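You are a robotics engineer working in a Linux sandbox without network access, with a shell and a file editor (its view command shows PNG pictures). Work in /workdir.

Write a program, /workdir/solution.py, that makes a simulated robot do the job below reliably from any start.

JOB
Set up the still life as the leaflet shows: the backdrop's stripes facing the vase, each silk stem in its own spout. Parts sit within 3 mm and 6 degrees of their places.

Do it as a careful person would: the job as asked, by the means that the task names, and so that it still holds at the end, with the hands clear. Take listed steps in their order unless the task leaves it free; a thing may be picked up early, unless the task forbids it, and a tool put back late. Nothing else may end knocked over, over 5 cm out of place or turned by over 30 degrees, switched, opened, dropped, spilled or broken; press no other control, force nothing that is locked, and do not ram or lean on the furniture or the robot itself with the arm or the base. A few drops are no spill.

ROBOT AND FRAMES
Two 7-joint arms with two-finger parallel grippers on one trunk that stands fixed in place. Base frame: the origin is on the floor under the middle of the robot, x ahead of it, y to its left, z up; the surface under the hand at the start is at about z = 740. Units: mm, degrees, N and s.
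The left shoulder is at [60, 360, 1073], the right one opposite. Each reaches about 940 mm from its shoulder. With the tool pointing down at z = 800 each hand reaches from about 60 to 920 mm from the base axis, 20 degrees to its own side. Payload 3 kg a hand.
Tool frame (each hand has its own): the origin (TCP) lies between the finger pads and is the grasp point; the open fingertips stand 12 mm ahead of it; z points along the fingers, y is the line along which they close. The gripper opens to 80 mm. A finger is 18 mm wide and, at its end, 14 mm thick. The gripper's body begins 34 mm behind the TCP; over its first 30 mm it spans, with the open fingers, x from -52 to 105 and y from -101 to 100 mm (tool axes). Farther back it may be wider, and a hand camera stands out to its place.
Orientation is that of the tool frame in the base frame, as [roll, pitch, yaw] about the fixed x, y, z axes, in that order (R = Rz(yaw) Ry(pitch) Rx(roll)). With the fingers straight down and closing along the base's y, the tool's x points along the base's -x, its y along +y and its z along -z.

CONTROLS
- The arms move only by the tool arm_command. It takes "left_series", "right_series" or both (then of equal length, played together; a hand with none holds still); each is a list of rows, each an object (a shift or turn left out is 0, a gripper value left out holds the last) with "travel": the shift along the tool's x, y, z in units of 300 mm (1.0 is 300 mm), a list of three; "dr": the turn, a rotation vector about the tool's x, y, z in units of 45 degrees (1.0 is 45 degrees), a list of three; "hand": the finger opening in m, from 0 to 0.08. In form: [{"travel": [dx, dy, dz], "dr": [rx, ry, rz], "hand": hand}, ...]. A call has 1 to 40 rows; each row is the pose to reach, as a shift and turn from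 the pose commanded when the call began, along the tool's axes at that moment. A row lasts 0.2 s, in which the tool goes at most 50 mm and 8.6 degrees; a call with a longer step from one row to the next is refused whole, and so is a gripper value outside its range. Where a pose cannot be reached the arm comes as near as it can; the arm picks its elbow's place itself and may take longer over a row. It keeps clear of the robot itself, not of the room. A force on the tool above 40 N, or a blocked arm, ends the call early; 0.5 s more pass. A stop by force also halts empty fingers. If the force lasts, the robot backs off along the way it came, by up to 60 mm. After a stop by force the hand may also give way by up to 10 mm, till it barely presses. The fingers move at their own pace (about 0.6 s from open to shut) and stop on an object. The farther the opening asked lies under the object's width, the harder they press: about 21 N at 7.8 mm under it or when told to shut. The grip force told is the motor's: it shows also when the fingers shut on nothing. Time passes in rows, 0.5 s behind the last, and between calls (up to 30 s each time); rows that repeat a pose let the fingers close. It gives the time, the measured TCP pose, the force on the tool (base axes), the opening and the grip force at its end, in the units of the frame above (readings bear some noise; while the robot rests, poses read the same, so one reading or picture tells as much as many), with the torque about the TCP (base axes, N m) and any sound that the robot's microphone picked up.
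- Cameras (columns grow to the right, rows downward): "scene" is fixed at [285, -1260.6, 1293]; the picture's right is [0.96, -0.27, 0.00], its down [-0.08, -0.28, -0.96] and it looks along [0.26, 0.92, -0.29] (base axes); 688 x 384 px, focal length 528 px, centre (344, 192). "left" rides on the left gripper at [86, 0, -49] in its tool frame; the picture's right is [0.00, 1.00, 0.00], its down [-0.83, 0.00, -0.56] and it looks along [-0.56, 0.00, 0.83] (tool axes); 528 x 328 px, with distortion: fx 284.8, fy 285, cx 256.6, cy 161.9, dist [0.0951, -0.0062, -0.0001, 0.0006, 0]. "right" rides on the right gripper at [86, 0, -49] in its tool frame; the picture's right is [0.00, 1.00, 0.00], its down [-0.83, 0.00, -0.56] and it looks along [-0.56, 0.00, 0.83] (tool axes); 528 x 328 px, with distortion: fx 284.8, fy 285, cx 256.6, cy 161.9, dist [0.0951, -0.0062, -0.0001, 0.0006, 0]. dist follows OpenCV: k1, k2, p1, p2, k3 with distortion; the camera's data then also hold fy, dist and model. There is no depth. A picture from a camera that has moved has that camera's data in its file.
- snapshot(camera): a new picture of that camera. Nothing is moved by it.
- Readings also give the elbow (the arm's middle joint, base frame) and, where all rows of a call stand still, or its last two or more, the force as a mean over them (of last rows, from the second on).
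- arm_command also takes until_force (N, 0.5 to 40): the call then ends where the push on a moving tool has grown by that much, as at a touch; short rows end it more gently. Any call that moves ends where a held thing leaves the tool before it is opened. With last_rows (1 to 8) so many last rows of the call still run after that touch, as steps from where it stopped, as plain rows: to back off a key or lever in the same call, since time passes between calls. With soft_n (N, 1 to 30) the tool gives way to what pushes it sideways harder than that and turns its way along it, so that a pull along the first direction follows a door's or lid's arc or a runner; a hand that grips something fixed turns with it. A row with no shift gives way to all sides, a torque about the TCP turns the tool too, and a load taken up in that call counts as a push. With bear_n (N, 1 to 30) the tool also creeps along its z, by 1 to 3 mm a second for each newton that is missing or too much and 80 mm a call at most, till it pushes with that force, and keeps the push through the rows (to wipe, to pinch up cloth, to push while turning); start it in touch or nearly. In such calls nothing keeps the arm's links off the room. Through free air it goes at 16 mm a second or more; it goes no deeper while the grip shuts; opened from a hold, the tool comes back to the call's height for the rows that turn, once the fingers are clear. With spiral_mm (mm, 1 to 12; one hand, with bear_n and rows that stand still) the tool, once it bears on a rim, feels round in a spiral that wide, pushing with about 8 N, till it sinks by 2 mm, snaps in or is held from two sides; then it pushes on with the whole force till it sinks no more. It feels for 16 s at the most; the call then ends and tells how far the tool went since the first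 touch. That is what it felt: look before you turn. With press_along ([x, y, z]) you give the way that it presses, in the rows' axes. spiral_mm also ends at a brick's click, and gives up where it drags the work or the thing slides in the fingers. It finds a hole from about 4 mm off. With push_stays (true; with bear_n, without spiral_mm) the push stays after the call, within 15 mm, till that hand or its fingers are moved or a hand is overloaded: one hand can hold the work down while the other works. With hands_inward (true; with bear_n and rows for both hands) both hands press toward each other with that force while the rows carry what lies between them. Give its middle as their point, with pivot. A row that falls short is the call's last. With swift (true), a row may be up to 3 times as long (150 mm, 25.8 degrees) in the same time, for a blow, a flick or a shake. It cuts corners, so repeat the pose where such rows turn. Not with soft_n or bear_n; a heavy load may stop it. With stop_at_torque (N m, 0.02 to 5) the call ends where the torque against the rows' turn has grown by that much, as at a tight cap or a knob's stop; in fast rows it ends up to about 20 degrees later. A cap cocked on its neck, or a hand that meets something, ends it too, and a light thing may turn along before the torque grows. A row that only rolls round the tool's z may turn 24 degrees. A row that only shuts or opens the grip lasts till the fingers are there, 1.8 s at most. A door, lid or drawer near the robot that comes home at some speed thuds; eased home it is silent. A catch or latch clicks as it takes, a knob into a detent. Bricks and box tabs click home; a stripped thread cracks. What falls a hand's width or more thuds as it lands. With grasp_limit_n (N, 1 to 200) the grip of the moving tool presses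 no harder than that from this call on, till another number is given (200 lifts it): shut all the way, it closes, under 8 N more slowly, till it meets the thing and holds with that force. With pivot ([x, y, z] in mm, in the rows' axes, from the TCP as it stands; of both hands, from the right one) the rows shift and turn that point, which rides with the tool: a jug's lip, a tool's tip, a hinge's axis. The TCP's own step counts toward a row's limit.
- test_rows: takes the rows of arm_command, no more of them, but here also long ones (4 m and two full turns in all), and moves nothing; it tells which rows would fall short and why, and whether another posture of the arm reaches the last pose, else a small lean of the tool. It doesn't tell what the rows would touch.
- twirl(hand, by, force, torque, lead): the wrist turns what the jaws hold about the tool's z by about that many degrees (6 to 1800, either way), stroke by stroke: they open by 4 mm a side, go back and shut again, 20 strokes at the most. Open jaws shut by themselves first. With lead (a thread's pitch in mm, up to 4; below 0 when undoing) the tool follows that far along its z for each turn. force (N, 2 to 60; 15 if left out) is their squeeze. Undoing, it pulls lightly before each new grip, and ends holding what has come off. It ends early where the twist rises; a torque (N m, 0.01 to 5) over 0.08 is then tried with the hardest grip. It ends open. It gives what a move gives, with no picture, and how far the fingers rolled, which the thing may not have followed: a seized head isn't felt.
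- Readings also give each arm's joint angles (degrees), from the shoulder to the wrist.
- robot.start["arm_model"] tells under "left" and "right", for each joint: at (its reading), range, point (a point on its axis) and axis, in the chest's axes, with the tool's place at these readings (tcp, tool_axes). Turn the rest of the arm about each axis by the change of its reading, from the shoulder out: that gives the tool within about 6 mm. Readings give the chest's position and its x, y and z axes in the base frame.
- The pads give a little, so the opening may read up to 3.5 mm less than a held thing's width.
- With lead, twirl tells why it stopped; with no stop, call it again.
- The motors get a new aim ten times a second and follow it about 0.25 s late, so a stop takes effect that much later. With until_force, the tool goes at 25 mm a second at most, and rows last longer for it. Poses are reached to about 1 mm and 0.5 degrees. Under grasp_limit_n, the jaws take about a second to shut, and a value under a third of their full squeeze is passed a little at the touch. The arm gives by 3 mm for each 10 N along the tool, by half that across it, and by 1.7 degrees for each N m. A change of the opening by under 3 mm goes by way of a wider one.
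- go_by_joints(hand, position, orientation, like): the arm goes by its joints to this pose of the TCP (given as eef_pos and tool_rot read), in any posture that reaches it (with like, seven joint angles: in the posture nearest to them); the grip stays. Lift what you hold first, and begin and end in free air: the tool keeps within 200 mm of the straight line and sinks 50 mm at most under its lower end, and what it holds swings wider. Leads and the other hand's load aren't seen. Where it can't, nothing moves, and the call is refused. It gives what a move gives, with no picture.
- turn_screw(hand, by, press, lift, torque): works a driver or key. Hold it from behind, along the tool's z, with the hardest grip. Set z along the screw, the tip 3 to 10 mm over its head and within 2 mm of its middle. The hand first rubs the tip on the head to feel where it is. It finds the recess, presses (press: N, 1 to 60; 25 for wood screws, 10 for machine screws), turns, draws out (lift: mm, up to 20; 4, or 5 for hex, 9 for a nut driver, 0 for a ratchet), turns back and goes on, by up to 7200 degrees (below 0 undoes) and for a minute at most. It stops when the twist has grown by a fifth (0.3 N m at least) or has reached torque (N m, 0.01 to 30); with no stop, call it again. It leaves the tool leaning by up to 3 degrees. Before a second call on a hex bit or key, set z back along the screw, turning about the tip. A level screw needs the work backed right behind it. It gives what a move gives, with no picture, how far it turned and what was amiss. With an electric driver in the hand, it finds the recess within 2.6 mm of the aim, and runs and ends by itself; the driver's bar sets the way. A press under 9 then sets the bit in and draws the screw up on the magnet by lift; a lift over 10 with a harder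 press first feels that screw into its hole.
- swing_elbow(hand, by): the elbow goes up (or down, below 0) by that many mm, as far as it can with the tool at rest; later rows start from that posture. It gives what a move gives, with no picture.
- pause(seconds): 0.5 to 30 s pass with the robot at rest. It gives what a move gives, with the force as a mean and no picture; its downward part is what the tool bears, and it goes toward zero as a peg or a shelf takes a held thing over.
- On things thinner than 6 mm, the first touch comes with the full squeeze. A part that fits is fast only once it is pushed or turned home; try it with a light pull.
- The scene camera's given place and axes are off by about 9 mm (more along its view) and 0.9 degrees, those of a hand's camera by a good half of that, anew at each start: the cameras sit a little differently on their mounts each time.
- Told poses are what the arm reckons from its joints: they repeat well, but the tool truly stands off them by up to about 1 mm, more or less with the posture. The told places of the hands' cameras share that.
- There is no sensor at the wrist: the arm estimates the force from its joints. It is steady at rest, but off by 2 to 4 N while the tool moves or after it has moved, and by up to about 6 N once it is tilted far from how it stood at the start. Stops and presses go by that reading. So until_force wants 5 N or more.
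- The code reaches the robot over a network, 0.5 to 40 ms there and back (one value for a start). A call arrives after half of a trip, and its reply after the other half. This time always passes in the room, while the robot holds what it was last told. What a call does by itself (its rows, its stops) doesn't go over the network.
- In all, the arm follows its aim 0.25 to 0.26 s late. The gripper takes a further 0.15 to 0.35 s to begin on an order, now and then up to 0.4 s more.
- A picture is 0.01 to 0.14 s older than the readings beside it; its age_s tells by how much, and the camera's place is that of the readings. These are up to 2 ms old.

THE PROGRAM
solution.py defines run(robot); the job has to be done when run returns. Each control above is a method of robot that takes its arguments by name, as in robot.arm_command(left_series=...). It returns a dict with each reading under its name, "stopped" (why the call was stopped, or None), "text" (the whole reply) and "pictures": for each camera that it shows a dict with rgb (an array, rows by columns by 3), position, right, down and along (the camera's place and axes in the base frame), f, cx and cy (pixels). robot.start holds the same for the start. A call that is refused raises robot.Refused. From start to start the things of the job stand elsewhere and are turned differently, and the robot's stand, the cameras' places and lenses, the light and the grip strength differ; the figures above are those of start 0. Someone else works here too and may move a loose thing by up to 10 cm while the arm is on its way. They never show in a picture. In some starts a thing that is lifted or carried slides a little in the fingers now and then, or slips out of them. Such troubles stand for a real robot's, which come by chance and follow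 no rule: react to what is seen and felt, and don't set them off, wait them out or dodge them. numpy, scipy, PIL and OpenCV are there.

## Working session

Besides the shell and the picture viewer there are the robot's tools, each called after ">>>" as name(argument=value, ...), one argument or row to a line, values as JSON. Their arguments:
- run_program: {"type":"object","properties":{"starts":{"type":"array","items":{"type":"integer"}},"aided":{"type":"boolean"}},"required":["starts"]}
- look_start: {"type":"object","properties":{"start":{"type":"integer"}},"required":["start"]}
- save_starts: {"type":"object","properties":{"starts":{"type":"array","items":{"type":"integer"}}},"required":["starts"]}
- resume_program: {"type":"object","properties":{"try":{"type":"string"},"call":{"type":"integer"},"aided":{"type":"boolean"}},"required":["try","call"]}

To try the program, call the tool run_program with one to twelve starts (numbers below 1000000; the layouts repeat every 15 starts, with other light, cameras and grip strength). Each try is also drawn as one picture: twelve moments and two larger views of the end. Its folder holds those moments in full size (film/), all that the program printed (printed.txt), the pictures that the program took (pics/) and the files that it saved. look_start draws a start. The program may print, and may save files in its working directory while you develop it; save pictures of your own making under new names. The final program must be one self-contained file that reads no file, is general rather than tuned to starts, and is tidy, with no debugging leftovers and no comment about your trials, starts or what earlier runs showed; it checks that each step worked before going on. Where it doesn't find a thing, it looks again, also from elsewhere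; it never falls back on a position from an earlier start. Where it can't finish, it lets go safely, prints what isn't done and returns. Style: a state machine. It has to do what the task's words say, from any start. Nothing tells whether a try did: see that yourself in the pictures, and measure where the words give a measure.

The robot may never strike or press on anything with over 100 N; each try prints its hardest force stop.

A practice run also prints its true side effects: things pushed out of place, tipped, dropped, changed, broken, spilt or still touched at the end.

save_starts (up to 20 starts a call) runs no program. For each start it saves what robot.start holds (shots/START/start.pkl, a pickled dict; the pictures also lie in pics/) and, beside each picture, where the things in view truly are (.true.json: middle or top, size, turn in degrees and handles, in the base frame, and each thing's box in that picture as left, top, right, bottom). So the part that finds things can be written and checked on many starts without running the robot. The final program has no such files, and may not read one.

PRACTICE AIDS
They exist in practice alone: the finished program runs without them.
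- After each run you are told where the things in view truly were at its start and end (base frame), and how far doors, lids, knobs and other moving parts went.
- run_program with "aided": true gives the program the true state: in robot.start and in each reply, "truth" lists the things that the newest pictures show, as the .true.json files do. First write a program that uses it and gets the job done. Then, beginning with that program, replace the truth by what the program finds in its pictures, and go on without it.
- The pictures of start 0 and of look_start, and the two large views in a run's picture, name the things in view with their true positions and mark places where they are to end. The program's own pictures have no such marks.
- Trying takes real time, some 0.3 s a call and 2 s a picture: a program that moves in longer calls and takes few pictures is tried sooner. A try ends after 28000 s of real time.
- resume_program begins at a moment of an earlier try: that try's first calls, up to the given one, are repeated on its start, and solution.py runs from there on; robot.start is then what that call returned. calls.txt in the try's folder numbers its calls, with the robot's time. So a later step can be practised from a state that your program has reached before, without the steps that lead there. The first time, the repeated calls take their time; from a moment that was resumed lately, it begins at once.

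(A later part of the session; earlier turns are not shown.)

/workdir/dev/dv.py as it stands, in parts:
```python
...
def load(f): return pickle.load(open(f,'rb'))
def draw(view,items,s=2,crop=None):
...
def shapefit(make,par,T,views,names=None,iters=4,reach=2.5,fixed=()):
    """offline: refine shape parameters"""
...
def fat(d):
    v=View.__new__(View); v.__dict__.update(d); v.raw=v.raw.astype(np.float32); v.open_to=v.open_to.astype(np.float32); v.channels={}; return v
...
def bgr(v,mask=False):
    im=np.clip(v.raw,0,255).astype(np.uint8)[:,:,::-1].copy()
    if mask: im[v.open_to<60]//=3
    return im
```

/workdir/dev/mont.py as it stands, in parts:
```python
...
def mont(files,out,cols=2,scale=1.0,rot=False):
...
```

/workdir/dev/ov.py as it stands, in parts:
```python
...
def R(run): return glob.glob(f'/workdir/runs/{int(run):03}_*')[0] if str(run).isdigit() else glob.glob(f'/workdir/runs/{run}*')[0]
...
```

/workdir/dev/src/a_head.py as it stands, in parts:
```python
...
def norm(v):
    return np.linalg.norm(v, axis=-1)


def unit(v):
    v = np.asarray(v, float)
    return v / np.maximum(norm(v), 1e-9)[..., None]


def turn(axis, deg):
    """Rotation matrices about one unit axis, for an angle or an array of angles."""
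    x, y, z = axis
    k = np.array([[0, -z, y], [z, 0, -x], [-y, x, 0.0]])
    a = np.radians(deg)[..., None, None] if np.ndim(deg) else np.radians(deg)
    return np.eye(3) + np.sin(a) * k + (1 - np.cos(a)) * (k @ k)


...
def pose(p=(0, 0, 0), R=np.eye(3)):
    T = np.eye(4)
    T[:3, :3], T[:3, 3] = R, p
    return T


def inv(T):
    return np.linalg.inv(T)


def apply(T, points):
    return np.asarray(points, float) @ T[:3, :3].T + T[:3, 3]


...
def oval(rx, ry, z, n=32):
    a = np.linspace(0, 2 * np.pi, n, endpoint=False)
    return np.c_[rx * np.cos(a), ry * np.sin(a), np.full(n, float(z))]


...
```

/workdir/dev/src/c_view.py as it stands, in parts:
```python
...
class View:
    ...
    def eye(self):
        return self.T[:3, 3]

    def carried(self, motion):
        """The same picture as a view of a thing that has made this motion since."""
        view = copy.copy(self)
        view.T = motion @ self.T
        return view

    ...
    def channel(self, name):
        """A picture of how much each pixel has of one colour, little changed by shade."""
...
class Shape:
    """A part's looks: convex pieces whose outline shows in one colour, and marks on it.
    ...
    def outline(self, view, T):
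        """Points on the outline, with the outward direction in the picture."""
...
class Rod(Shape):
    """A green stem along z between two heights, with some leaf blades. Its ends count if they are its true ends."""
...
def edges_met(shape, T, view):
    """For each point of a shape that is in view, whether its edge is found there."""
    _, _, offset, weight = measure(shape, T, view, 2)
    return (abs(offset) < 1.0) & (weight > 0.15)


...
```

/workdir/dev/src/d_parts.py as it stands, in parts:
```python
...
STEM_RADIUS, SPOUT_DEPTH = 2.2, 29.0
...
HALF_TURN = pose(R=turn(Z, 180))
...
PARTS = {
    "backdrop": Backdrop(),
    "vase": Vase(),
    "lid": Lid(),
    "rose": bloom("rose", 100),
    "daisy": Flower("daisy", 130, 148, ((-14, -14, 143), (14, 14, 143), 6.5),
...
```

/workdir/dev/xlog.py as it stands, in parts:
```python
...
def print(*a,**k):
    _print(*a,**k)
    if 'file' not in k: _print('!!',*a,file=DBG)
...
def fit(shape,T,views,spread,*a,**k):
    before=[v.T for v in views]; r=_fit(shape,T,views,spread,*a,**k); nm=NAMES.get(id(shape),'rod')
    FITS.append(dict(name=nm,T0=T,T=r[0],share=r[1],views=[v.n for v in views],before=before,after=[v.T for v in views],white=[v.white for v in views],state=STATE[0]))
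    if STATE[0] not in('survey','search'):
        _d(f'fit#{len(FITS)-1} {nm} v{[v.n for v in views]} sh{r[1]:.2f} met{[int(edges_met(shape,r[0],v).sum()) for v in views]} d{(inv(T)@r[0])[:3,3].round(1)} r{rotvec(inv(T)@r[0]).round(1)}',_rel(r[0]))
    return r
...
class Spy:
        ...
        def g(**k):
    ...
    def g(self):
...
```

```bash
cd /workdir/dev; python3 - <<'E'
from ov import *
D=load('leafdata.pkl'); ims=[]
S=[d for d in D if d['name']=='sprig' and d['state']=='align']
for d in [S[i] for i in (12,30)]:
    n=d['views'][2][0]; v=fat(load(f"{d['run']}/v{n:03}.pkl")); ims.append(cv2.resize(bgr(v,True),None,fx=1.4,fy=1.4,interpolation=cv2.INTER_CUBIC))
S=[d for d in D if d['name']=='sprig' and d['state']=='fetch']
seen=set()
for d in S:
    f=d['fit']; n=f['views'][-1]; e=apply(inv(f['T']),f['after'][-1][:3,3]); key=round(np.degrees(np.arctan2(e[1],e[0]))/20)
    if key in seen: continue
    seen.add(key); print(d['run'],n,e.round(),f['name'])
    v=fat(load(f"{d['run']}/v{n:03}.pkl")); ims.append(cv2.resize(bgr(v,True),None,fx=1.4,fy=1.4,interpolation=cv2.INTER_CUBIC))
mont(ims[:6],'/tmp/o.png',2)
E
```

```text
/workdir/runs/033_start282 130 [-33. -53. 180.] sprig_seated
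/workdir/runs/033_start297 129 [-105.  -27.  -25.] sprig_seated
/workdir/runs/033_start324 130 [-111.   -2.   -3.] sprig_seated
/workdir/runs/034_start289 143 [-127.    1.  -15.] sprig_seated
/workdir/runs/035_start303 364 [-49. -34. 175.] sprig_seated
```

View /tmp/o.png

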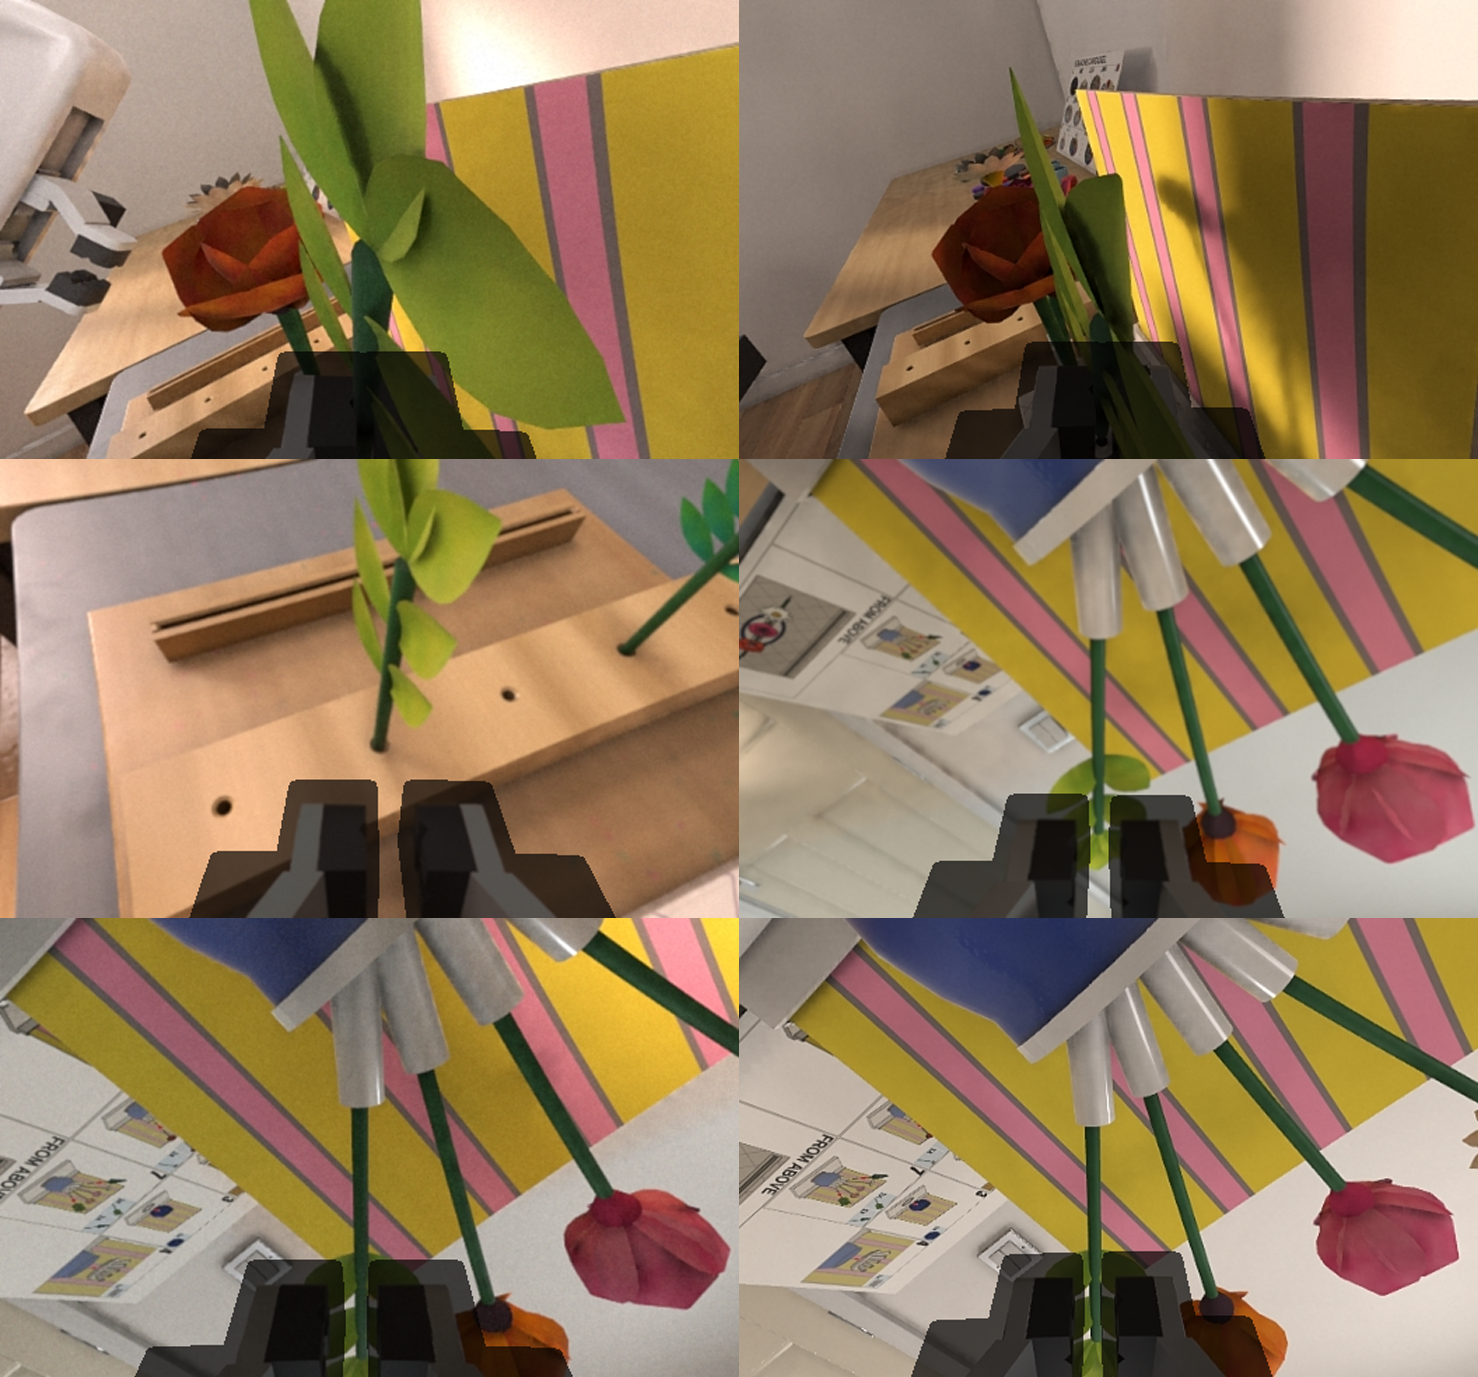

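```bash
cd /workdir/dev; cat > t73.py <<'E'
from ov import *
D=load('leafdata.pkl')
def yaw(T): y=T[:3,1]*np.sign(T[1,1]); return np.degrees(np.arctan2(-y[0],y[1]))
def with_yaw(T,a):
    for _ in range(4):
        e=yaw(T@pose(R=turn(Z,1)))-yaw(T); T=T@pose(R=turn(Z,(a-yaw(T))/e))
    return T
def views_for(d,after=True):
    f=d['fit']; vs=[]
    for n,T,w in zip(f['views'],f['after' if after else 'before'],f['white']):
        v=fat(load(f"{d['run']}/v{n:03}.pkl")); v.T=T; v.white=w; v.channel('green'); vs.append(v)
    return vs
TS=(0.1,0.25,0.42,0.6,0.8)
def lf(foot,tip,width,prof,thick,twist=0,bow=0):
    foot,tip=np.array(foot,float),np.array(tip,float); way=unit(tip-foot); side=unit(np.cross(X,way)); R=turn(way,twist); side=R@side; n=np.cross(way,side)
    return np.array([foot,tip]+[foot+t*(tip-foot)+bow*4*t*(1-t)*X+w*q for t,w in zip(TS,prof) for q in (width*side,-width*side,thick*n,-thick*n)])
def stalk(a,b): return np.r_[oval(STEM_RADIUS,STEM_RADIUS,a,8),oval(STEM_RADIUS,STEM_RADIUS,b,8)]
P0={'sprig':dict(f0=79.5,f1=102.2,f2=124.9,a0=21.5,a1=21.5,a2=21.5,r0=24.4,r1=24.4,r2=24.4,w=8.3,tf=123.6,tt=155.2,tw=8,p0=2.5,p1=7,p3=9,p4=6,th=1.8,twL=0,twR=0,twT=0,bow=0,cx=0,cT=0,se=123.6,fy=0),
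    'fern':dict(f0=81.6,f1=140.4,a0=24.7,am=13.97,a1=7.1,t0=94.5,tm=122,t1=149.5,w0=3.3,w1=3.3,tf=140.8,tt=158,tw=3.1,p0=2.5,p1=7,p3=9,p4=6,th=.7,twL=0,twR=0,twT=0,bow=0,cx=0,cT=0,se=140.8,fy=0)}
def make(name,par,sunk=True):
    p=dict(zip(P0[name],par)); prof=np.array([p['p0'],p['p1'],10,p['p3'],p['p4']])/10; B=[]; bare=PARTS[name].bare
    if name=='sprig': pairs=[(p[f'f{k}'],p[f'a{k}'],p[f'f{k}']+p[f'r{k}'],p['w']) for k in range(3)]
    else:
        q=lambda a,m,b,t:np.polyval(np.polyfit([0,.5,1],[a,m,b],2),t)
        pairs=[(p['f0']+t*(p['f1']-p['f0']),q(p['a0'],p['am'],p['a1'],t),q(p['t0'],p['tm'],p['t1'],t),p['w0']+t*(p['w1']-p['w0'])) for t in np.linspace(0,1,9)]
    for f,a,t,w in pairs:
        for s in (1,-1): B.append(lf((0,s*p['fy'],f),(p['cx'],s*a,t),w,prof,p['th'],5*p['twL' if s>0 else 'twR'],p['bow']))
    B+=[lf((0,0,p['tf']),(p['cT'],0,p['tt']),p['tw'],prof,p['th'],5*p['twT'],p['bow']),stalk(bare-1,p['se'])]
    return Rod(SPOUT_DEPTH+2,bare,False,False,B) if sunk else Rod(0,bare,True,False,B)
if __name__=='__main__':
    name=sys.argv[1]; free=sys.argv[2].split(',') if len(sys.argv)>2 else []
    S=[d for d in D if d['name']==name and d['state']=='fetch' and d['fit']['name'].endswith('seated') and d['centre'][1]>200 and d['yaw']==0][::2]
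    C=[d for d in D if d['name']==name and d['state']=='check' and abs(yaw(d['fit']['T'])-d['yaw'])<4][::3]
    I=[]
    for d in S+C:
        T=d['fit']['T']
        if T[1,1]<0: T=T@HALF_TURN
        I.append([with_yaw(T,d['yaw']),views_for(d),d])
    print(len(S),len(C))
    names=list(P0[name]); par=np.array(list(P0[name].values()),float)
    fixed=[k for k,n in enumerate(names) if n in('twL','twR','twT','bow','cx','cT','fy') and n not in free]
    for it in range(7):
        sh=make(name,par); sc=[]; vs=[]
        for i in I:
            T,s=fit(sh,i[0],i[1],(1,1,.3,1,1,0.3),(5,3,2),wobble=.3); i[0]=with_yaw(T,i[2]['yaw']); sc.append(s); vs+=[v.carried(inv(i[0])) for v in i[1]]
        par=shapefit(lambda q:make(name,q),par,np.eye(4),vs[it%2::2] if it<5 else vs,iters=1,reach=5 if it<3 else 3,fixed=fixed)
        print(it,np.mean(sc).round(3),' '.join(f'{n}={x:.2f}' for n,x in zip(names,par)),flush=True)
    pickle.dump(par,open(f'/tmp/par_{name}_{len(free)}.pkl','wb'))
E
export OMP_NUM_THREADS=1; (timeout 560 python3 t73.py sprig twL,twR,twT,bow,cx,cT,fy > /tmp/a.txt 2>&1 &  timeout 560 python3 t73.py fern twL,twR,twT,bow,cx,cT,fy > /tmp/b.txt 2>&1; wait); cat /tmp/a.txt /tmp/b.txt
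```

```text
18 14
0 0.553 f0=79.52 f1=102.02 f2=124.67 a0=21.57 a1=21.63 a2=21.91 r0=24.43 r1=24.75 r2=25.13 w=8.09 tf=122.13 tt=155.50 tw=8.08 p0=2.50 p1=6.97 p3=9.55 p4=6.09 th=1.64 twL=0.12 twR=-0.17 twT=0.44 bow=-0.29 cx=-0.04 cT=1.15 se=124.24 fy=-0.03
1 0.59 f0=79.64 f1=102.05 f2=124.77 a0=21.58 a1=21.71 a2=22.13 r0=24.31 r1=24.93 r2=25.38 w=7.95 tf=122.57 tt=155.60 tw=7.94 p0=2.50 p1=7.09 p3=9.78 p4=6.14 th=1.43 twL=0.29 twR=-0.13 twT=0.51 bow=-0.47 cx=-0.18 cT=1.62 se=124.58 fy=0.23
2 0.61 f0=79.72 f1=102.09 f2=124.72 a0=21.56 a1=21.73 a2=22.30 r0=24.32 r1=25.02 r2=25.58 w=7.91 tf=122.18 tt=155.61 tw=8.11 p0=2.50 p1=7.19 p3=9.83 p4=6.18 th=0.88 twL=0.17 twR=-0.16 twT=0.21 bow=-0.62 cx=-0.26 cT=1.70 se=124.80 fy=0.36
3 0.63 f0=79.95 f1=102.28 f2=124.88 a0=21.66 a1=21.85 a2=22.46 r0=24.10 r1=25.04 r2=25.67 w=7.88 tf=122.33 tt=155.71 tw=8.02 p0=2.40 p1=7.34 p3=9.78 p4=6.11 th=0.67 twL=0.20 twR=-0.13 twT=0.54 bow=-0.67 cx=-0.40 cT=1.75 se=124.87 fy=0.62
4 0.637 f0=79.89 f1=102.27 f2=124.84 a0=21.62 a1=21.85 a2=22.54 r0=24.24 r1=25.03 r2=25.76 w=7.94 tf=122.29 tt=155.66 tw=8.15 p0=2.40 p1=7.26 p3=9.76 p4=6.10 th=0.79 twL=0.14 twR=-0.11 twT=0.18 bow=-0.74 cx=-0.46 cT=1.71 se=124.93 fy=0.51
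5 0.643 f0=79.95 f1=102.34 f2=124.87 a0=21.64 a1=21.88 a2=22.57 r0=24.16 r1=24.94 r2=25.75 w=7.92 tf=122.37 tt=155.71 tw=8.03 p0=2.22 p1=7.28 p3=9.79 p4=6.14 th=1.12 twL=0.15 twR=-0.11 twT=0.22 bow=-0.79 cx=-0.52 cT=1.66 se=124.74 fy=0.52
6 0.641 f0=79.99 f1=102.39 f2=124.91 a0=21.63 a1=21.88 a2=22.56 r0=24.11 r1=24.85 r2=25.67 w=7.90 tf=122.20 tt=155.75 tw=8.05 p0=2.22 p1=7.29 p3=9.81 p4=6.19 th=1.02 twL=0.16 twR=-0.12 twT=0.19 bow=-0.83 cx=-0.56 cT=1.61 se=124.94 fy=0.53
20 13
0 0.591 f0=81.75 f1=140.59 a0=23.69 am=14.30 a1=7.02 t0=94.04 tm=122.47 t1=149.28 w0=3.20 w1=3.43 tf=140.84 tt=158.61 tw=2.97 p0=2.50 p1=7.15 p3=9.14 p4=5.19 th=0.82 twL=-0.17 twR=-0.52 twT=-0.64 bow=-0.12 cx=-0.07 cT=0.37 se=140.60 fy=0.45
1 0.622 f0=81.93 f1=140.11 a0=23.64 am=14.38 a1=7.13 t0=93.91 tm=122.71 t1=149.34 w0=3.29 w1=3.40 tf=141.04 tt=158.94 tw=3.05 p0=2.50 p1=7.23 p3=9.09 p4=5.16 th=0.81 twL=-0.07 twR=-0.43 twT=-0.58 bow=-0.17 cx=-0.11 cT=0.39 se=140.77 fy=0.55
2 0.639 f0=81.91 f1=140.44 a0=23.48 am=14.41 a1=7.13 t0=93.89 tm=122.69 t1=149.32 w0=3.21 w1=3.46 tf=140.92 tt=159.06 tw=2.91 p0=2.50 p1=7.34 p3=9.09 p4=5.17 th=0.85 twL=-0.19 twR=-0.49 twT=-1.03 bow=-0.18 cx=-0.17 cT=0.37 se=140.46 fy=0.58
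3 0.634 f0=81.94 f1=140.41 a0=23.66 am=14.41 a1=7.19 t0=93.96 tm=122.71 t1=149.30 w0=3.26 w1=3.48 tf=140.90 tt=159.27 tw=3.04 p0=2.50 p1=7.31 p3=9.03 p4=5.19 th=0.82 twL=-0.12 twR=-0.40 twT=-0.56 bow=-0.20 cx=-0.21 cT=0.30 se=140.40 fy=0.56
4 0.643 f0=81.98 f1=140.52 a0=23.53 am=14.46 a1=7.17 t0=93.95 tm=122.72 t1=149.30 w0=3.23 w1=3.49 tf=141.59 tt=159.16 tw=2.97 p0=2.50 p1=7.39 p3=8.99 p4=5.11 th=0.88 twL=-0.10 twR=-0.49 twT=-0.83 bow=-0.18 cx=-0.27 cT=0.25 se=140.69 fy=0.62
5 0.644 f0=82.00 f1=140.52 a0=23.58 am=14.45 a1=7.17 t0=93.98 tm=122.74 t1=149.29 w0=3.24 w1=3.50 tf=141.27 tt=158.96 tw=3.00 p0=2.50 p1=7.40 p3=8.98 p4=5.13 th=0.89 twL=-0.08 twR=-0.46 twT=-0.76 bow=-0.19 cx=-0.32 cT=0.17 se=140.53 fy=0.63
6 0.649 f0=82.03 f1=140.58 a0=23.61 am=14.46 a1=7.17 t0=94.01 tm=122.76 t1=149.26 w0=3.24 w1=3.50 tf=140.69 tt=159.20 tw=3.01 p0=2.50 p1=7.45 p3=8.92 p4=5.10 th=0.86 twL=-0.08 twR=-0.38 twT=-0.81 bow=-0.21 cx=-0.35 cT=0.12 se=140.57 fy=0.66
```

```bash
cd /workdir/dev; cat > t74.py <<'E'
from t73 import *
ims=[]
for name in ('sprig','fern'):
    par=load(f'/tmp/par_{name}_{sys.argv[1]}.pkl'); sh=make(name,par); sh.step=1.0
    S=[d for d in D if d['name']==name and d['state']=='fetch' and d['fit']['name'].endswith('seated') and d['centre'][1]>200 and d['yaw']==0]
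    C=[d for d in D if d['name']==name and d['state']=='check' and abs(yaw(d['fit']['T'])-d['yaw'])<4]
    for d,k in ((S[20],-1),(C[20],0)):
        T=d['fit']['T']
        if T[1,1]<0: T=T@HALF_TURN
        vs=views_for(d); T,s=fit(make(name,par),with_yaw(T,d['yaw']),vs,(1,1,.3,1,1,0.3),(5,3,2),wobble=.3); print(s)
        ims.append(np.ascontiguousarray(draw(vs[k],[(sh,T)],3.5,(380,900))))
mont(ims,'/tmp/o.png',4)
E
python3 t74.py 7
```

```text
0.5638297872340425
0.7407407407407407
0.648506151142355
0.6579804560260586
```

View /tmp/o.png

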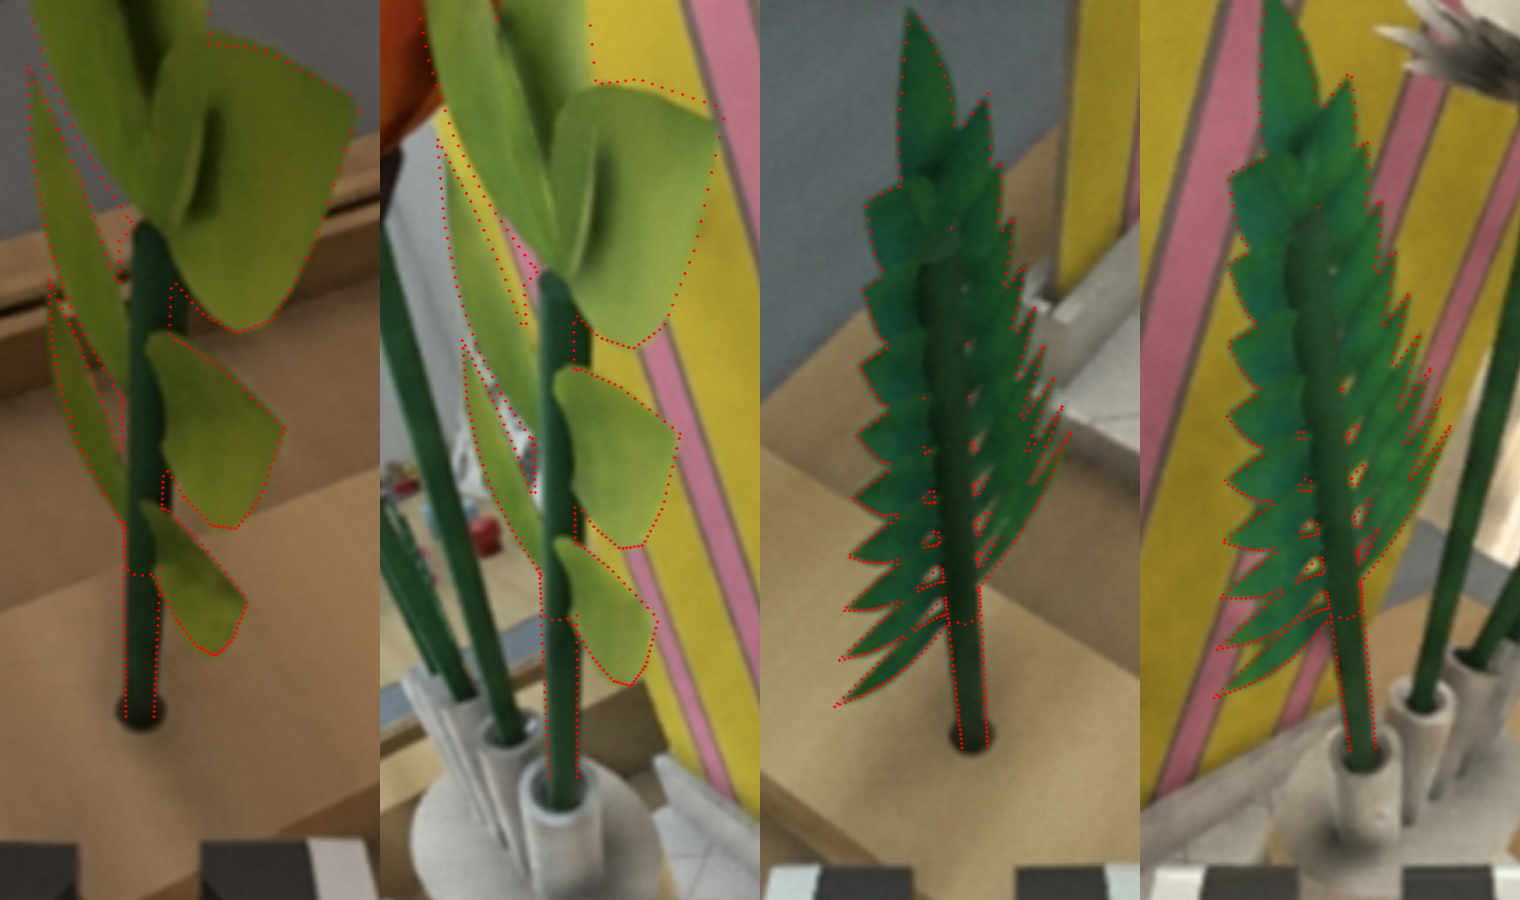

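```bash
cd /workdir/dev; export OMP_NUM_THREADS=1; python3 - <<'E'
s=open('t73.py').read()
s=s.replace("se=123.6,fy=0)","se=123.6,fy=0,sx=0)").replace("se=140.8,fy=0)","se=140.8,fy=0,sx=0)")
s=s.replace("""stalk(bare-1,p['se'])]
""","""stalk(bare-1,p['se'])]
    if p['sx']:
        B[-1]=B[-1]+p['sx']*X; B.append(stalk(SPOUT_DEPTH-2,bare)+p['sx']*X); return Shape(B,'green',step=3)
""").replace("'cT','fy') and","'cT','fy','sx') and")
s=s.replace("    fixed=[k","    if 'sx' in free: par[-1]=.3\n    fixed=[k")
open('t73.py','w').write(s)
E
(timeout 560 python3 t73.py sprig sx,fy > /tmp/a.txt 2>&1 ; timeout 200 python3 t73.py fern fy > /tmp/c.txt 2>&1 ) &  timeout 560 python3 t73.py sprig sx,fy,bow,cx,cT > /tmp/b.txt 2>&1; wait; tail -n 2 /tmp/a.txt /tmp/b.txt /tmp/c.txt
```

```text
==> /tmp/a.txt <==
5 0.619 f0=79.65 f1=101.89 f2=124.67 a0=21.73 a1=21.80 a2=22.08 r0=24.39 r1=25.20 r2=25.34 w=8.22 tf=122.33 tt=155.27 tw=8.94 p0=2.50 p1=6.87 p3=9.31 p4=5.60 th=1.57 twL=0.00 twR=-0.00 twT=-0.00 bow=-0.00 cx=-0.00 cT=0.00 se=124.77 fy=0.23 sx=1.28
6 0.632 f0=79.63 f1=101.89 f2=124.65 a0=21.77 a1=21.81 a2=22.09 r0=24.44 r1=25.19 r2=25.38 w=8.19 tf=122.92 tt=155.22 tw=8.87 p0=2.50 p1=6.85 p3=9.35 p4=5.61 th=1.38 twL=0.00 twR=-0.00 twT=0.00 bow=-0.00 cx=-0.00 cT=0.00 se=124.66 fy=0.25 sx=1.43

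==> /tmp/b.txt <==
5 0.693 f0=79.92 f1=102.28 f2=124.85 a0=21.70 a1=21.76 a2=22.08 r0=24.16 r1=24.78 r2=25.20 w=7.92 tf=122.78 tt=155.75 tw=7.97 p0=2.45 p1=7.21 p3=9.91 p4=6.17 th=0.74 twL=0.00 twR=-0.00 twT=0.00 bow=-0.78 cx=-0.33 cT=1.64 se=124.60 fy=0.41 sx=1.17
6 0.699 f0=79.94 f1=102.27 f2=124.85 a0=21.75 a1=21.80 a2=22.07 r0=24.16 r1=24.82 r2=25.17 w=7.91 tf=122.84 tt=155.79 tw=7.99 p0=2.36 p1=7.22 p3=9.93 p4=6.16 th=0.73 twL=0.00 twR=-0.00 twT=0.00 bow=-0.77 cx=-0.39 cT=1.56 se=124.66 fy=0.38 sx=1.22

==> /tmp/c.txt <==
          ~~~~~~~^^^
IndexError: list index out of range
```

```bash
cd /workdir/dev; export OMP_NUM_THREADS=1; cat > t75.py <<'E'
from t73 import *
import collections
name=sys.argv[1]
def par_of(**k): p=dict(P0[name]); p.update(k); return np.array(list(p.values()),float)
if name=='sprig':
    base=dict(f0=79.9,f1=102.3,f2=124.8,a0=21.8,a1=21.8,a2=22,r0=24.3,r1=24.8,r2=25.1,w=8,tf=122.8,tt=155.6,tw=8,p0=2.4,p1=7.2,p3=9.9,p4=6.1,se=124.6,fy=.4)
    sym=make(name,par_of(**base,th=1.1)); asym=make(name,par_of(**base,th=.73,bow=-.78,cx=-.39,cT=1.56))
    asym.pieces=[p-1.25*X for p in asym.pieces[:-1]]+asym.pieces[-1:]
else:
    base=dict(f0=82,f1=140.6,a0=23.6,am=14.46,a1=7.17,t0=94,tm=122.76,t1=149.26,w0=3.3,w1=3.4,tf=140.7,tt=159.2,tw=3,p0=2.4,p1=7.4,p3=9,p4=5.1,se=140.6,fy=.6)
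    sym=make(name,par_of(**base,th=.85)); asym=make(name,par_of(**base,th=.8,bow=-.2,cx=-.35,cT=.1))
blades=Shape(sym.pieces,'green',step=3)
class Blades(Shape):
    def features(self,view,T):
        p,a=self.outline(view,T); k=norm(apply(inv(T),p)[:,:2])>4; yield p[k],a[k],'green',0
blades=Blades(sym.pieces,'green',step=3)
E=collections.defaultdict(list)
for d in D:
    if d['name']!=name or d['state']=='align' or not d['fit']['name'].endswith('seated'): continue
    T0=d['fit']['T0']; vs=views_for(d,False); wob=.7; loose=1.5 if d['state']=='fetch' else 2; sp=[loose]*5+[2*loose]; R=(12,8,5,3,2,2)
    cp=lambda: [copy.copy(v) for v in vs]
    out={'old':d['fit']['T']}
    v1=cp(); out['sym'],_=fit(sym,T0,v1,sp,R,wob)
    out['blades'],_=fit(blades,out['sym'],v1,(2,2,2,1,1,8),(5,3,2,2),.2)
    r=[fit(asym,T0@tw,cp(),sp[:5]+[8],R,wob) for tw in (np.eye(4),HALF_TURN)]; k=int(r[1][1]>r[0][1]); out['asym']=r[k][0]
    E[d['state'],'margin'].append(100*(r[k][1]-r[1-k][1])*np.sign(r[k][0][0,0]))
    for k,T in out.items(): E[d['state'],k].append((yaw(T)-d['yaw']+90)%180-90)
for k,e in sorted(E.items()):
    e=np.array(e); g=e[abs(e)<30]; print(name,*k,len(e),np.median(g).round(1),g.std().round(1),' '.join(map(str,np.sort(e).round().astype(int))))
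E
(timeout 560 python3 t75.py sprig > /tmp/a.txt 2>&1 &  timeout 560 python3 t75.py fern > /tmp/b.txt 2>&1; wait); cat /tmp/a.txt /tmp/b.txt
```

```text
sprig check asym 46 0.4 2.7 -1 -1 0 0 0 0 0 0 0 0 0 0 0 0 0 0 0 0 0 0 0 0 0 0 0 1 1 1 1 1 1 1 1 1 1 1 1 1 1 1 2 2 2 2 3 18
sprig check blades 46 1.1 1.2 -1 0 0 0 0 0 1 1 1 1 1 1 1 1 1 1 1 1 1 1 1 1 1 1 1 1 1 1 1 1 1 1 1 1 1 2 2 2 2 2 3 3 3 3 5 7
sprig check margin 46 21.9 5.4 7 11 11 14 14 15 15 16 16 17 17 19 20 20 20 20 20 21 21 22 23 23 23 24 24 24 25 25 26 26 26 27 27 27 27 28 28 29 30 31 31 31 33 33 33 34
sprig check old 46 1.4 3.2 -7 -6 0 0 0 0 0 0 0 1 1 1 1 1 1 1 1 1 1 1 1 1 1 1 1 2 2 2 2 2 2 2 2 2 2 2 2 2 3 3 3 3 3 4 9 18
sprig check sym 46 1.3 3.0 -4 -4 -3 -1 0 0 0 0 1 1 1 1 1 1 1 1 1 1 1 1 1 1 1 1 1 1 1 1 1 2 2 2 2 2 2 2 2 2 2 3 3 3 4 4 8 17
sprig fetch asym 46 0.1 0.7 -3 -2 0 0 0 0 0 0 0 0 0 0 0 0 0 0 0 0 0 0 0 0 0 0 0 0 0 0 0 0 0 0 0 0 0 0 0 0 0 0 1 1 1 1 1 2
sprig fetch blades 46 0.7 0.8 -3 -1 -1 0 0 0 0 0 0 0 0 0 0 0 0 1 1 1 1 1 1 1 1 1 1 1 1 1 1 1 1 1 1 1 1 1 1 1 1 1 1 1 1 2 2 2
sprig fetch margin 46 22.6 5.6 9 12 14 14 14 15 17 17 17 18 18 18 19 19 20 20 20 22 22 23 24 24 24 25 25 25 26 26 26 27 28 29 29 29 30 30 30 30 30 30 30 30 32 32 33 34
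sprig fetch old 46 1.6 1.5 -4 -3 -2 -1 0 1 1 1 1 1 1 1 1 1 1 1 1 1 1 1 2 2 2 2 2 2 2 2 2 2 2 2 2 2 2 2 2 2 2 2 2 2 2 3 3 4
sprig fetch sym 46 1.0 1.2 -4 -2 -2 -1 0 0 0 0 0 0 0 1 1 1 1 1 1 1 1 1 1 1 1 1 1 1 1 1 1 1 1 1 1 1 1 1 1 1 1 1 2 2 2 2 2 3
fern check asym 39 -0.6 0.6 -2 -2 -2 -1 -1 -1 -1 -1 -1 -1 -1 -1 -1 -1 -1 -1 -1 -1 -1 -1 -1 0 0 0 0 0 0 0 0 0 0 0 0 0 1 1 1 1 41
fern check blades 39 -0.5 0.7 -2 -2 -1 -1 -1 -1 -1 -1 -1 -1 -1 -1 -1 -1 -1 -1 -1 0 0 0 0 0 0 0 0 0 0 0 0 0 0 0 0 1 1 1 1 1 41
fern check margin 39 5.7 5.1 -9 -8 -8 -5 -5 -2 -1 -1 2 3 3 4 4 4 5 5 5 5 6 6 6 6 6 6 6 6 7 7 7 7 7 8 8 8 8 9 9 12 13
fern check old 39 -1.3 1.1 -3 -3 -2 -2 -2 -2 -2 -2 -2 -2 -2 -2 -2 -2 -2 -2 -1 -1 -1 -1 -1 -1 -1 -1 -1 -1 -1 -1 -1 -1 -1 0 0 0 0 2 2 2 43
fern check sym 39 -0.7 0.9 -2 -2 -2 -2 -2 -2 -1 -1 -1 -1 -1 -1 -1 -1 -1 -1 -1 -1 -1 -1 -1 -1 -1 -1 0 0 0 0 0 0 0 0 0 1 1 1 1 2 42
fern fetch asym 44 -0.0 0.8 -1 -1 -1 0 0 0 0 0 0 0 0 0 0 0 0 0 0 0 0 0 0 0 0 0 0 0 0 0 0 0 0 0 1 1 1 1 1 1 1 1 1 2 2 4
fern fetch blades 44 -0.0 0.5 -1 -1 -1 0 0 0 0 0 0 0 0 0 0 0 0 0 0 0 0 0 0 0 0 0 0 0 0 0 0 0 0 0 0 0 0 0 0 1 1 1 1 1 1 1
fern fetch margin 44 6.8 3.8 -5 -2 -1 1 1 3 3 3 4 4 5 5 5 5 6 6 6 6 6 7 7 7 7 7 7 8 8 8 8 9 9 9 9 9 10 10 10 10 10 11 12 12 12 12
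fern fetch old 44 -0.5 1.1 -2 -2 -2 -1 -1 -1 -1 -1 -1 -1 -1 -1 -1 -1 -1 -1 -1 -1 -1 -1 -1 -1 -1 -1 0 0 0 0 0 0 0 0 0 0 1 1 1 1 2 2 2 2 2 3
fern fetch sym 44 -0.1 1.1 -1 -1 -1 -1 -1 -1 0 0 0 0 0 0 0 0 0 0 0 0 0 0 0 0 0 0 0 0 0 0 0 0 0 0 1 1 1 2 2 2 2 2 2 2 3 3
```

```bash
cd /workdir/dev; export OMP_NUM_THREADS=1; cat > t76.py <<'E'
exec(open('t75.py').read().split("E=collections")[0])
ab=Blades(asym.pieces,'green',step=3)
symf=copy.copy(sym); symf.heights=np.arange(2,PARTS[name].bare-1,2.); symf.ends=[(0,-1)]
E=collections.defaultdict(list)
def roll(T,vs,sh,wob=.2):
    r=[fit(sh,T@tw,[copy.copy(v) for v in vs],(2,2,2,1,1,8),(8,5,3,2,2),wob) for tw in (np.eye(4),HALF_TURN)[:1+(sh is ab)]]
    return max(r,key=lambda x:x[1])
for d in D:
    if d['name']!=name or not (d['state']=='align' or d['fit']['name'].endswith('seated')): continue
    T0=d['fit']['T0']; vs=views_for(d,False); wob=.7; loose=1.5 if d['state']=='fetch' else 2; sp=[loose]*5+[2*loose]; R=(12,8,5,3,2,2); out={}; ref=d['yaw']
    if d['state']=='align':
        ref=d['yaw']+yaw(T0); out['none']=T0; out['old']=d['fit']['T']
        T,_=fit(symf,T0,vs,[3]*5+[6],R,0)
        n=d['views'][2][0]; own=fat(load(f"{d['run']}/v{n:03}.pkl")); own.channel('green'); w=[v for v in vs if v.n!=n]
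        out['ab_watch'],s1=roll(T,w,ab); out['ab_own'],s2=roll(T,w+[own],ab); out['bl_own'],s3=roll(T,w+[own],blades)
        if len(sys.argv)>2: print(d['run'][-12:],*[f'{k}{(yaw(T)-ref+90)%180-90:+.0f}' for k,T in out.items()],f'{s1:.2f} {s2:.2f}',edges_met(ab,out['ab_own'],own).sum())
    else:
        T,_=fit(sym,T0,vs,sp,R,wob); out['ab'],_=roll(T,vs,ab)
    for k,T in out.items(): E[d['state'],k].append((yaw(T)-ref+90)%180-90)
for k,e in sorted(E.items()):
    e=np.array(e); g=e[abs(e)<30]; print(name,*k,len(e),np.median(g).round(1),g.std().round(1),' '.join(map(str,np.sort(e).round().astype(int))))
E
(timeout 560 python3 t76.py sprig > /tmp/a.txt 2>&1 &  timeout 560 python3 t76.py fern > /tmp/b.txt 2>&1; wait); cat /tmp/a.txt /tmp/b.txt
```

```text
sprig align ab_own 38 2.6 3.8 -8 -4 -1 -1 -1 0 0 0 1 1 1 1 2 2 2 2 2 2 3 3 3 3 3 3 4 4 4 4 4 4 4 4 4 4 4 7 11 17
sprig align ab_watch 38 1.7 3.2 -5 -5 -5 -3 -3 -3 -1 -1 -1 -1 0 0 1 1 1 1 1 1 2 2 2 2 2 2 3 3 3 3 3 3 3 4 4 4 5 6 7 11
sprig align bl_own 38 2.6 4.7 -7 -4 -4 -3 -2 -1 -1 0 0 0 1 1 1 2 2 2 2 2 2 3 3 3 3 3 3 3 4 4 4 4 4 4 5 5 6 8 10 24
sprig align none 38 2.0 5.9 -11 -3 -2 -2 -2 -2 0 0 0 1 1 2 2 2 2 2 2 2 2 2 2 2 3 3 3 3 3 3 3 3 3 4 4 8 9 13 13 29
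sprig align old 38 1.3 4.0 -3 -2 -2 -2 -2 -1 -1 -1 0 0 0 1 1 1 1 1 1 1 1 1 1 2 2 2 2 2 3 3 3 3 3 3 4 4 4 9 10 21
sprig check ab 46 0.7 1.1 -1 -1 0 0 0 0 0 0 0 0 0 0 0 0 0 0 0 1 1 1 1 1 1 1 1 1 1 1 1 1 1 1 1 1 1 1 2 2 2 2 2 2 3 3 3 5
sprig fetch ab 46 0.3 0.5 -1 -1 -1 0 0 0 0 0 0 0 0 0 0 0 0 0 0 0 0 0 0 0 0 0 0 0 0 0 0 0 0 0 0 0 0 1 1 1 1 1 1 1 1 1 1 2
fern align ab_own 37 -1.6 3.7 -9 -8 -7 -5 -5 -4 -4 -4 -4 -3 -3 -3 -3 -3 -3 -3 -2 -2 -2 -1 -1 -1 -1 0 0 0 0 0 1 1 1 2 4 5 6 6 8
fern align ab_watch 37 -1.7 3.8 -10 -8 -7 -5 -4 -4 -4 -4 -4 -3 -3 -3 -3 -3 -3 -3 -3 -2 -2 -2 -2 -1 -1 -1 -1 -1 -1 0 2 2 3 3 4 4 6 6 8
fern align bl_own 37 -1.5 3.9 -10 -8 -7 -5 -4 -4 -4 -3 -3 -3 -3 -3 -3 -3 -3 -2 -2 -2 -2 -1 -1 -1 -1 0 0 1 1 1 2 2 3 3 4 5 6 7 8
fern align none 37 -2.0 3.3 -7 -4 -4 -4 -3 -3 -3 -3 -3 -3 -3 -3 -3 -3 -2 -2 -2 -2 -2 -2 -1 -1 0 0 0 0 0 0 1 1 2 3 4 5 5 7 9
fern align old 37 -1.7 3.4 -6 -4 -4 -4 -4 -3 -3 -3 -3 -3 -2 -2 -2 -2 -2 -2 -2 -2 -2 -1 -1 -1 -1 -1 -1 -1 0 2 2 3 3 3 3 5 5 6 11
fern check ab 39 -0.4 0.6 -2 -2 -1 -1 -1 -1 -1 -1 -1 -1 -1 -1 -1 -1 -1 -1 0 0 0 0 0 0 0 0 0 0 0 0 0 0 0 0 0 0 1 1 1 1 43
fern fetch ab 44 -0.0 0.4 -1 -1 -1 -1 0 0 0 0 0 0 0 0 0 0 0 0 0 0 0 0 0 0 0 0 0 0 0 0 0 0 0 0 0 0 0 0 0 1 1 1 1 1 1 1
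```

```bash
cd /workdir/dev; export OMP_NUM_THREADS=1; sed -i "s/if d\['name'\]!=name or not (d\['state'\]=='align' or d\['fit'\]\['name'\].endswith('seated')): continue/if d['name']!=name or not (d['state']=='align' or len(sys.argv)<3 and d['fit']['name'].endswith('seated')): continue/" t76.py; (timeout 560 python3 t76.py sprig v > /tmp/a.txt 2>&1 &  timeout 560 python3 t76.py fern v > /tmp/b.txt 2>&1; wait); paste <(head -38 /tmp/a.txt) <(head -38 /tmp/b.txt) | sed 's/_start/_/g; s/ab_watch/w/g; s/ab_own/o/g; s/bl_own[-+0-9]*//g'
```

```text
033_282 none+2 old+2 w+2 o+4  0.53 0.46 11	033_282 none-3 old-4 w-7 o-7  0.50 0.46 11
033_284 none+3 old-1 w-5 o-4  0.53 0.31 4	033_284 none-3 old-4 w-5 o-5  0.70 0.67 16
033_285 none+4 old-1 w-5 o-8  0.61 0.47 4	033_285 none+3 old+3 w+3 o+2  0.54 0.54 6
033_286 none+0 old-2 w-1 o+4  0.42 0.41 15	033_286 none-3 old-1 w-2 o-1  0.63 0.64 9
033_287 none+2 old+1 w+2 o+2  0.70 0.65 34	033_287 none-3 old-3 w-3 o-4  0.72 0.71 18
033_288 none+2 old+2 w+2 o+3  0.82 0.65 6	033_288 none-3 old-2 w-3 o-3  0.63 0.57 19
033_297 none+29 old+21 w+5 o+17  0.31 0.18 3	033_297 none+4 old+6 w+4 o+5  0.57 0.55 9
033_312 none+3 old-0 w+2 o+3  0.55 0.54 3	033_312 none+0 old-0 w-1 o-1  0.62 0.60 7
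033_324 none-3 old-2 w-0 o-0  0.69 0.56 4	033_324 none+7 old+3 w-1 o-1  0.62 0.62 0
034_289 none-2 old-0 w+1 o+2  0.59 0.56 22	034_289 none+1 old+3 w+3 o+1  0.52 0.40 5
034_327 none+1 old+2 w+3 o+4  0.53 0.46 6	034_327 none+0 old-2 w-4 o-4  0.52 0.52 7
034_354 none+1 old+1 w+1 o+2  0.92 0.80 25	034_354 none+5 old+5 w+6 o+6  0.23 0.23 0
034_369 none+2 old+1 w+3 o+4  0.81 0.75 32	034_369 none+9 old+11 w+8 o+8  0.54 0.54 0
034_399 none+2 old+3 w+3 o+4  0.65 0.53 26	034_399 none+5 old+5 w+6 o+6  0.67 0.67 0
035_300 none+2 old+4 w+1 o+7  0.30 0.31 17	035_300 none-2 old-2 w-2 o+0  0.00 0.33 19
035_301 none+0 old+1 w-1 o+1  0.38 0.40 4	035_301 none+1 old+2 w+2 o+1  0.55 0.48 14
035_302 none+3 old+1 w+2 o+1  0.65 0.59 17	035_302 none-4 old-4 w-4 o-2  0.48 0.47 24
035_303 none+13 old+4 w+3 o+3  0.46 0.46 0	035_303 none-4 old-6 w-8 o-8  0.64 0.60 11
035_305 none+3 old+3 w+3 o+1  0.47 0.47 23	035_305 none+0 old-1 w-1 o-1  0.58 0.52 16
035_306 none+0 old+3 w+7 o+4  0.47 0.47 20	035_306 none-3 old-3 w-3 o-5  0.00 0.23 10
035_307 none-11 old-3 w+1 o+1  0.47 0.47 0	035_307 none-2 old-3 w-4 o-4  0.70 0.68 18
035_308 none+2 old+3 w-3 o+4  0.47 0.53 15	035_308 none-4 old-2 w-3 o-3  0.56 0.55 9
035_310 none-2 old+2 w+4 o+4  0.44 0.41 1	035_310 none-1 old-1 w-1 o-0  0.58 0.56 5
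035_311 none+3 old+2 w+3 o+2  0.59 0.57 25	035_311 none-2 old-4 w-10 o-9  0.52 0.47 4
035_313 none-2 old+1 w+4 o+3  0.70 0.65 22	035_313 none-2 old-1 w-2 o-2  0.55 0.53 7
035_314 none-2 old-2 w-5 o-1  0.46 0.42 6	035_314 none+0 old-2 w-3 o-3  0.60 0.56 7
038_407 none+3 old+3 w+6 o+3  0.55 0.53 30	038_407 none-3 old-2 w-1 o-0  0.61 0.58 18
038_408 none+2 old-1 w-3 o+2  0.51 0.50 15	038_408 none-1 old-1 w-3 o-3  0.62 0.60 5
038_410 none+3 old+0 w+0 o+0  0.51 0.49 18	038_410 none-2 old-1 w-1 o-0  0.59 0.60 10
038_412 none+13 old+10 w+4 o+4  0.57 0.57 0	038_412 none-2 old-2 w-3 o-3  0.62 0.61 12
038_413 none+3 old+1 w+2 o-1  0.42 0.38 23	038_413 none+0 old-1 w-0 o-0  0.61 0.60 7
038_414 none+8 old+4 w-1 o+4  0.51 0.48 30	038_414 none-3 old-2 w-2 o-2  0.00 0.00 0
038_416 none+2 old+1 w-1 o-1  0.47 0.46 9	038_416 none-7 old-3 w-4 o-3  0.66 0.62 7
038_417 none+3 old+1 w+1 o+4  0.63 0.52 4	038_418 none+2 old+3 w+2 o+1  0.64 0.62 12
038_418 none+9 old+9 w+11 o+11  0.60 0.60 0	038_419 none-3 old-3 w-3 o-3  0.68 0.65 1
038_419 none+2 old-2 w-3 o-0  0.53 0.52 10	038_429 none-3 old+2 w+4 o+4  0.58 0.58 0
038_429 none+4 old+3 w+3 o+3  0.77 0.73 20	038_432 none+0 old-2 w-4 o-4  0.58 0.56 24
038_432 none+2 old+1 w+1 o+2  0.69 0.62 24	fern align o 37 -1.6 3.7 -9 -8 -7 -5 -5 -4 -4 -4 -4 -3 -3 -3 -3 -3 -3 -3 -2 -2 -2 -1 -1 -1 -1 0 0 0 0 0 1 1 1 2 4 5 6 6 8
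```

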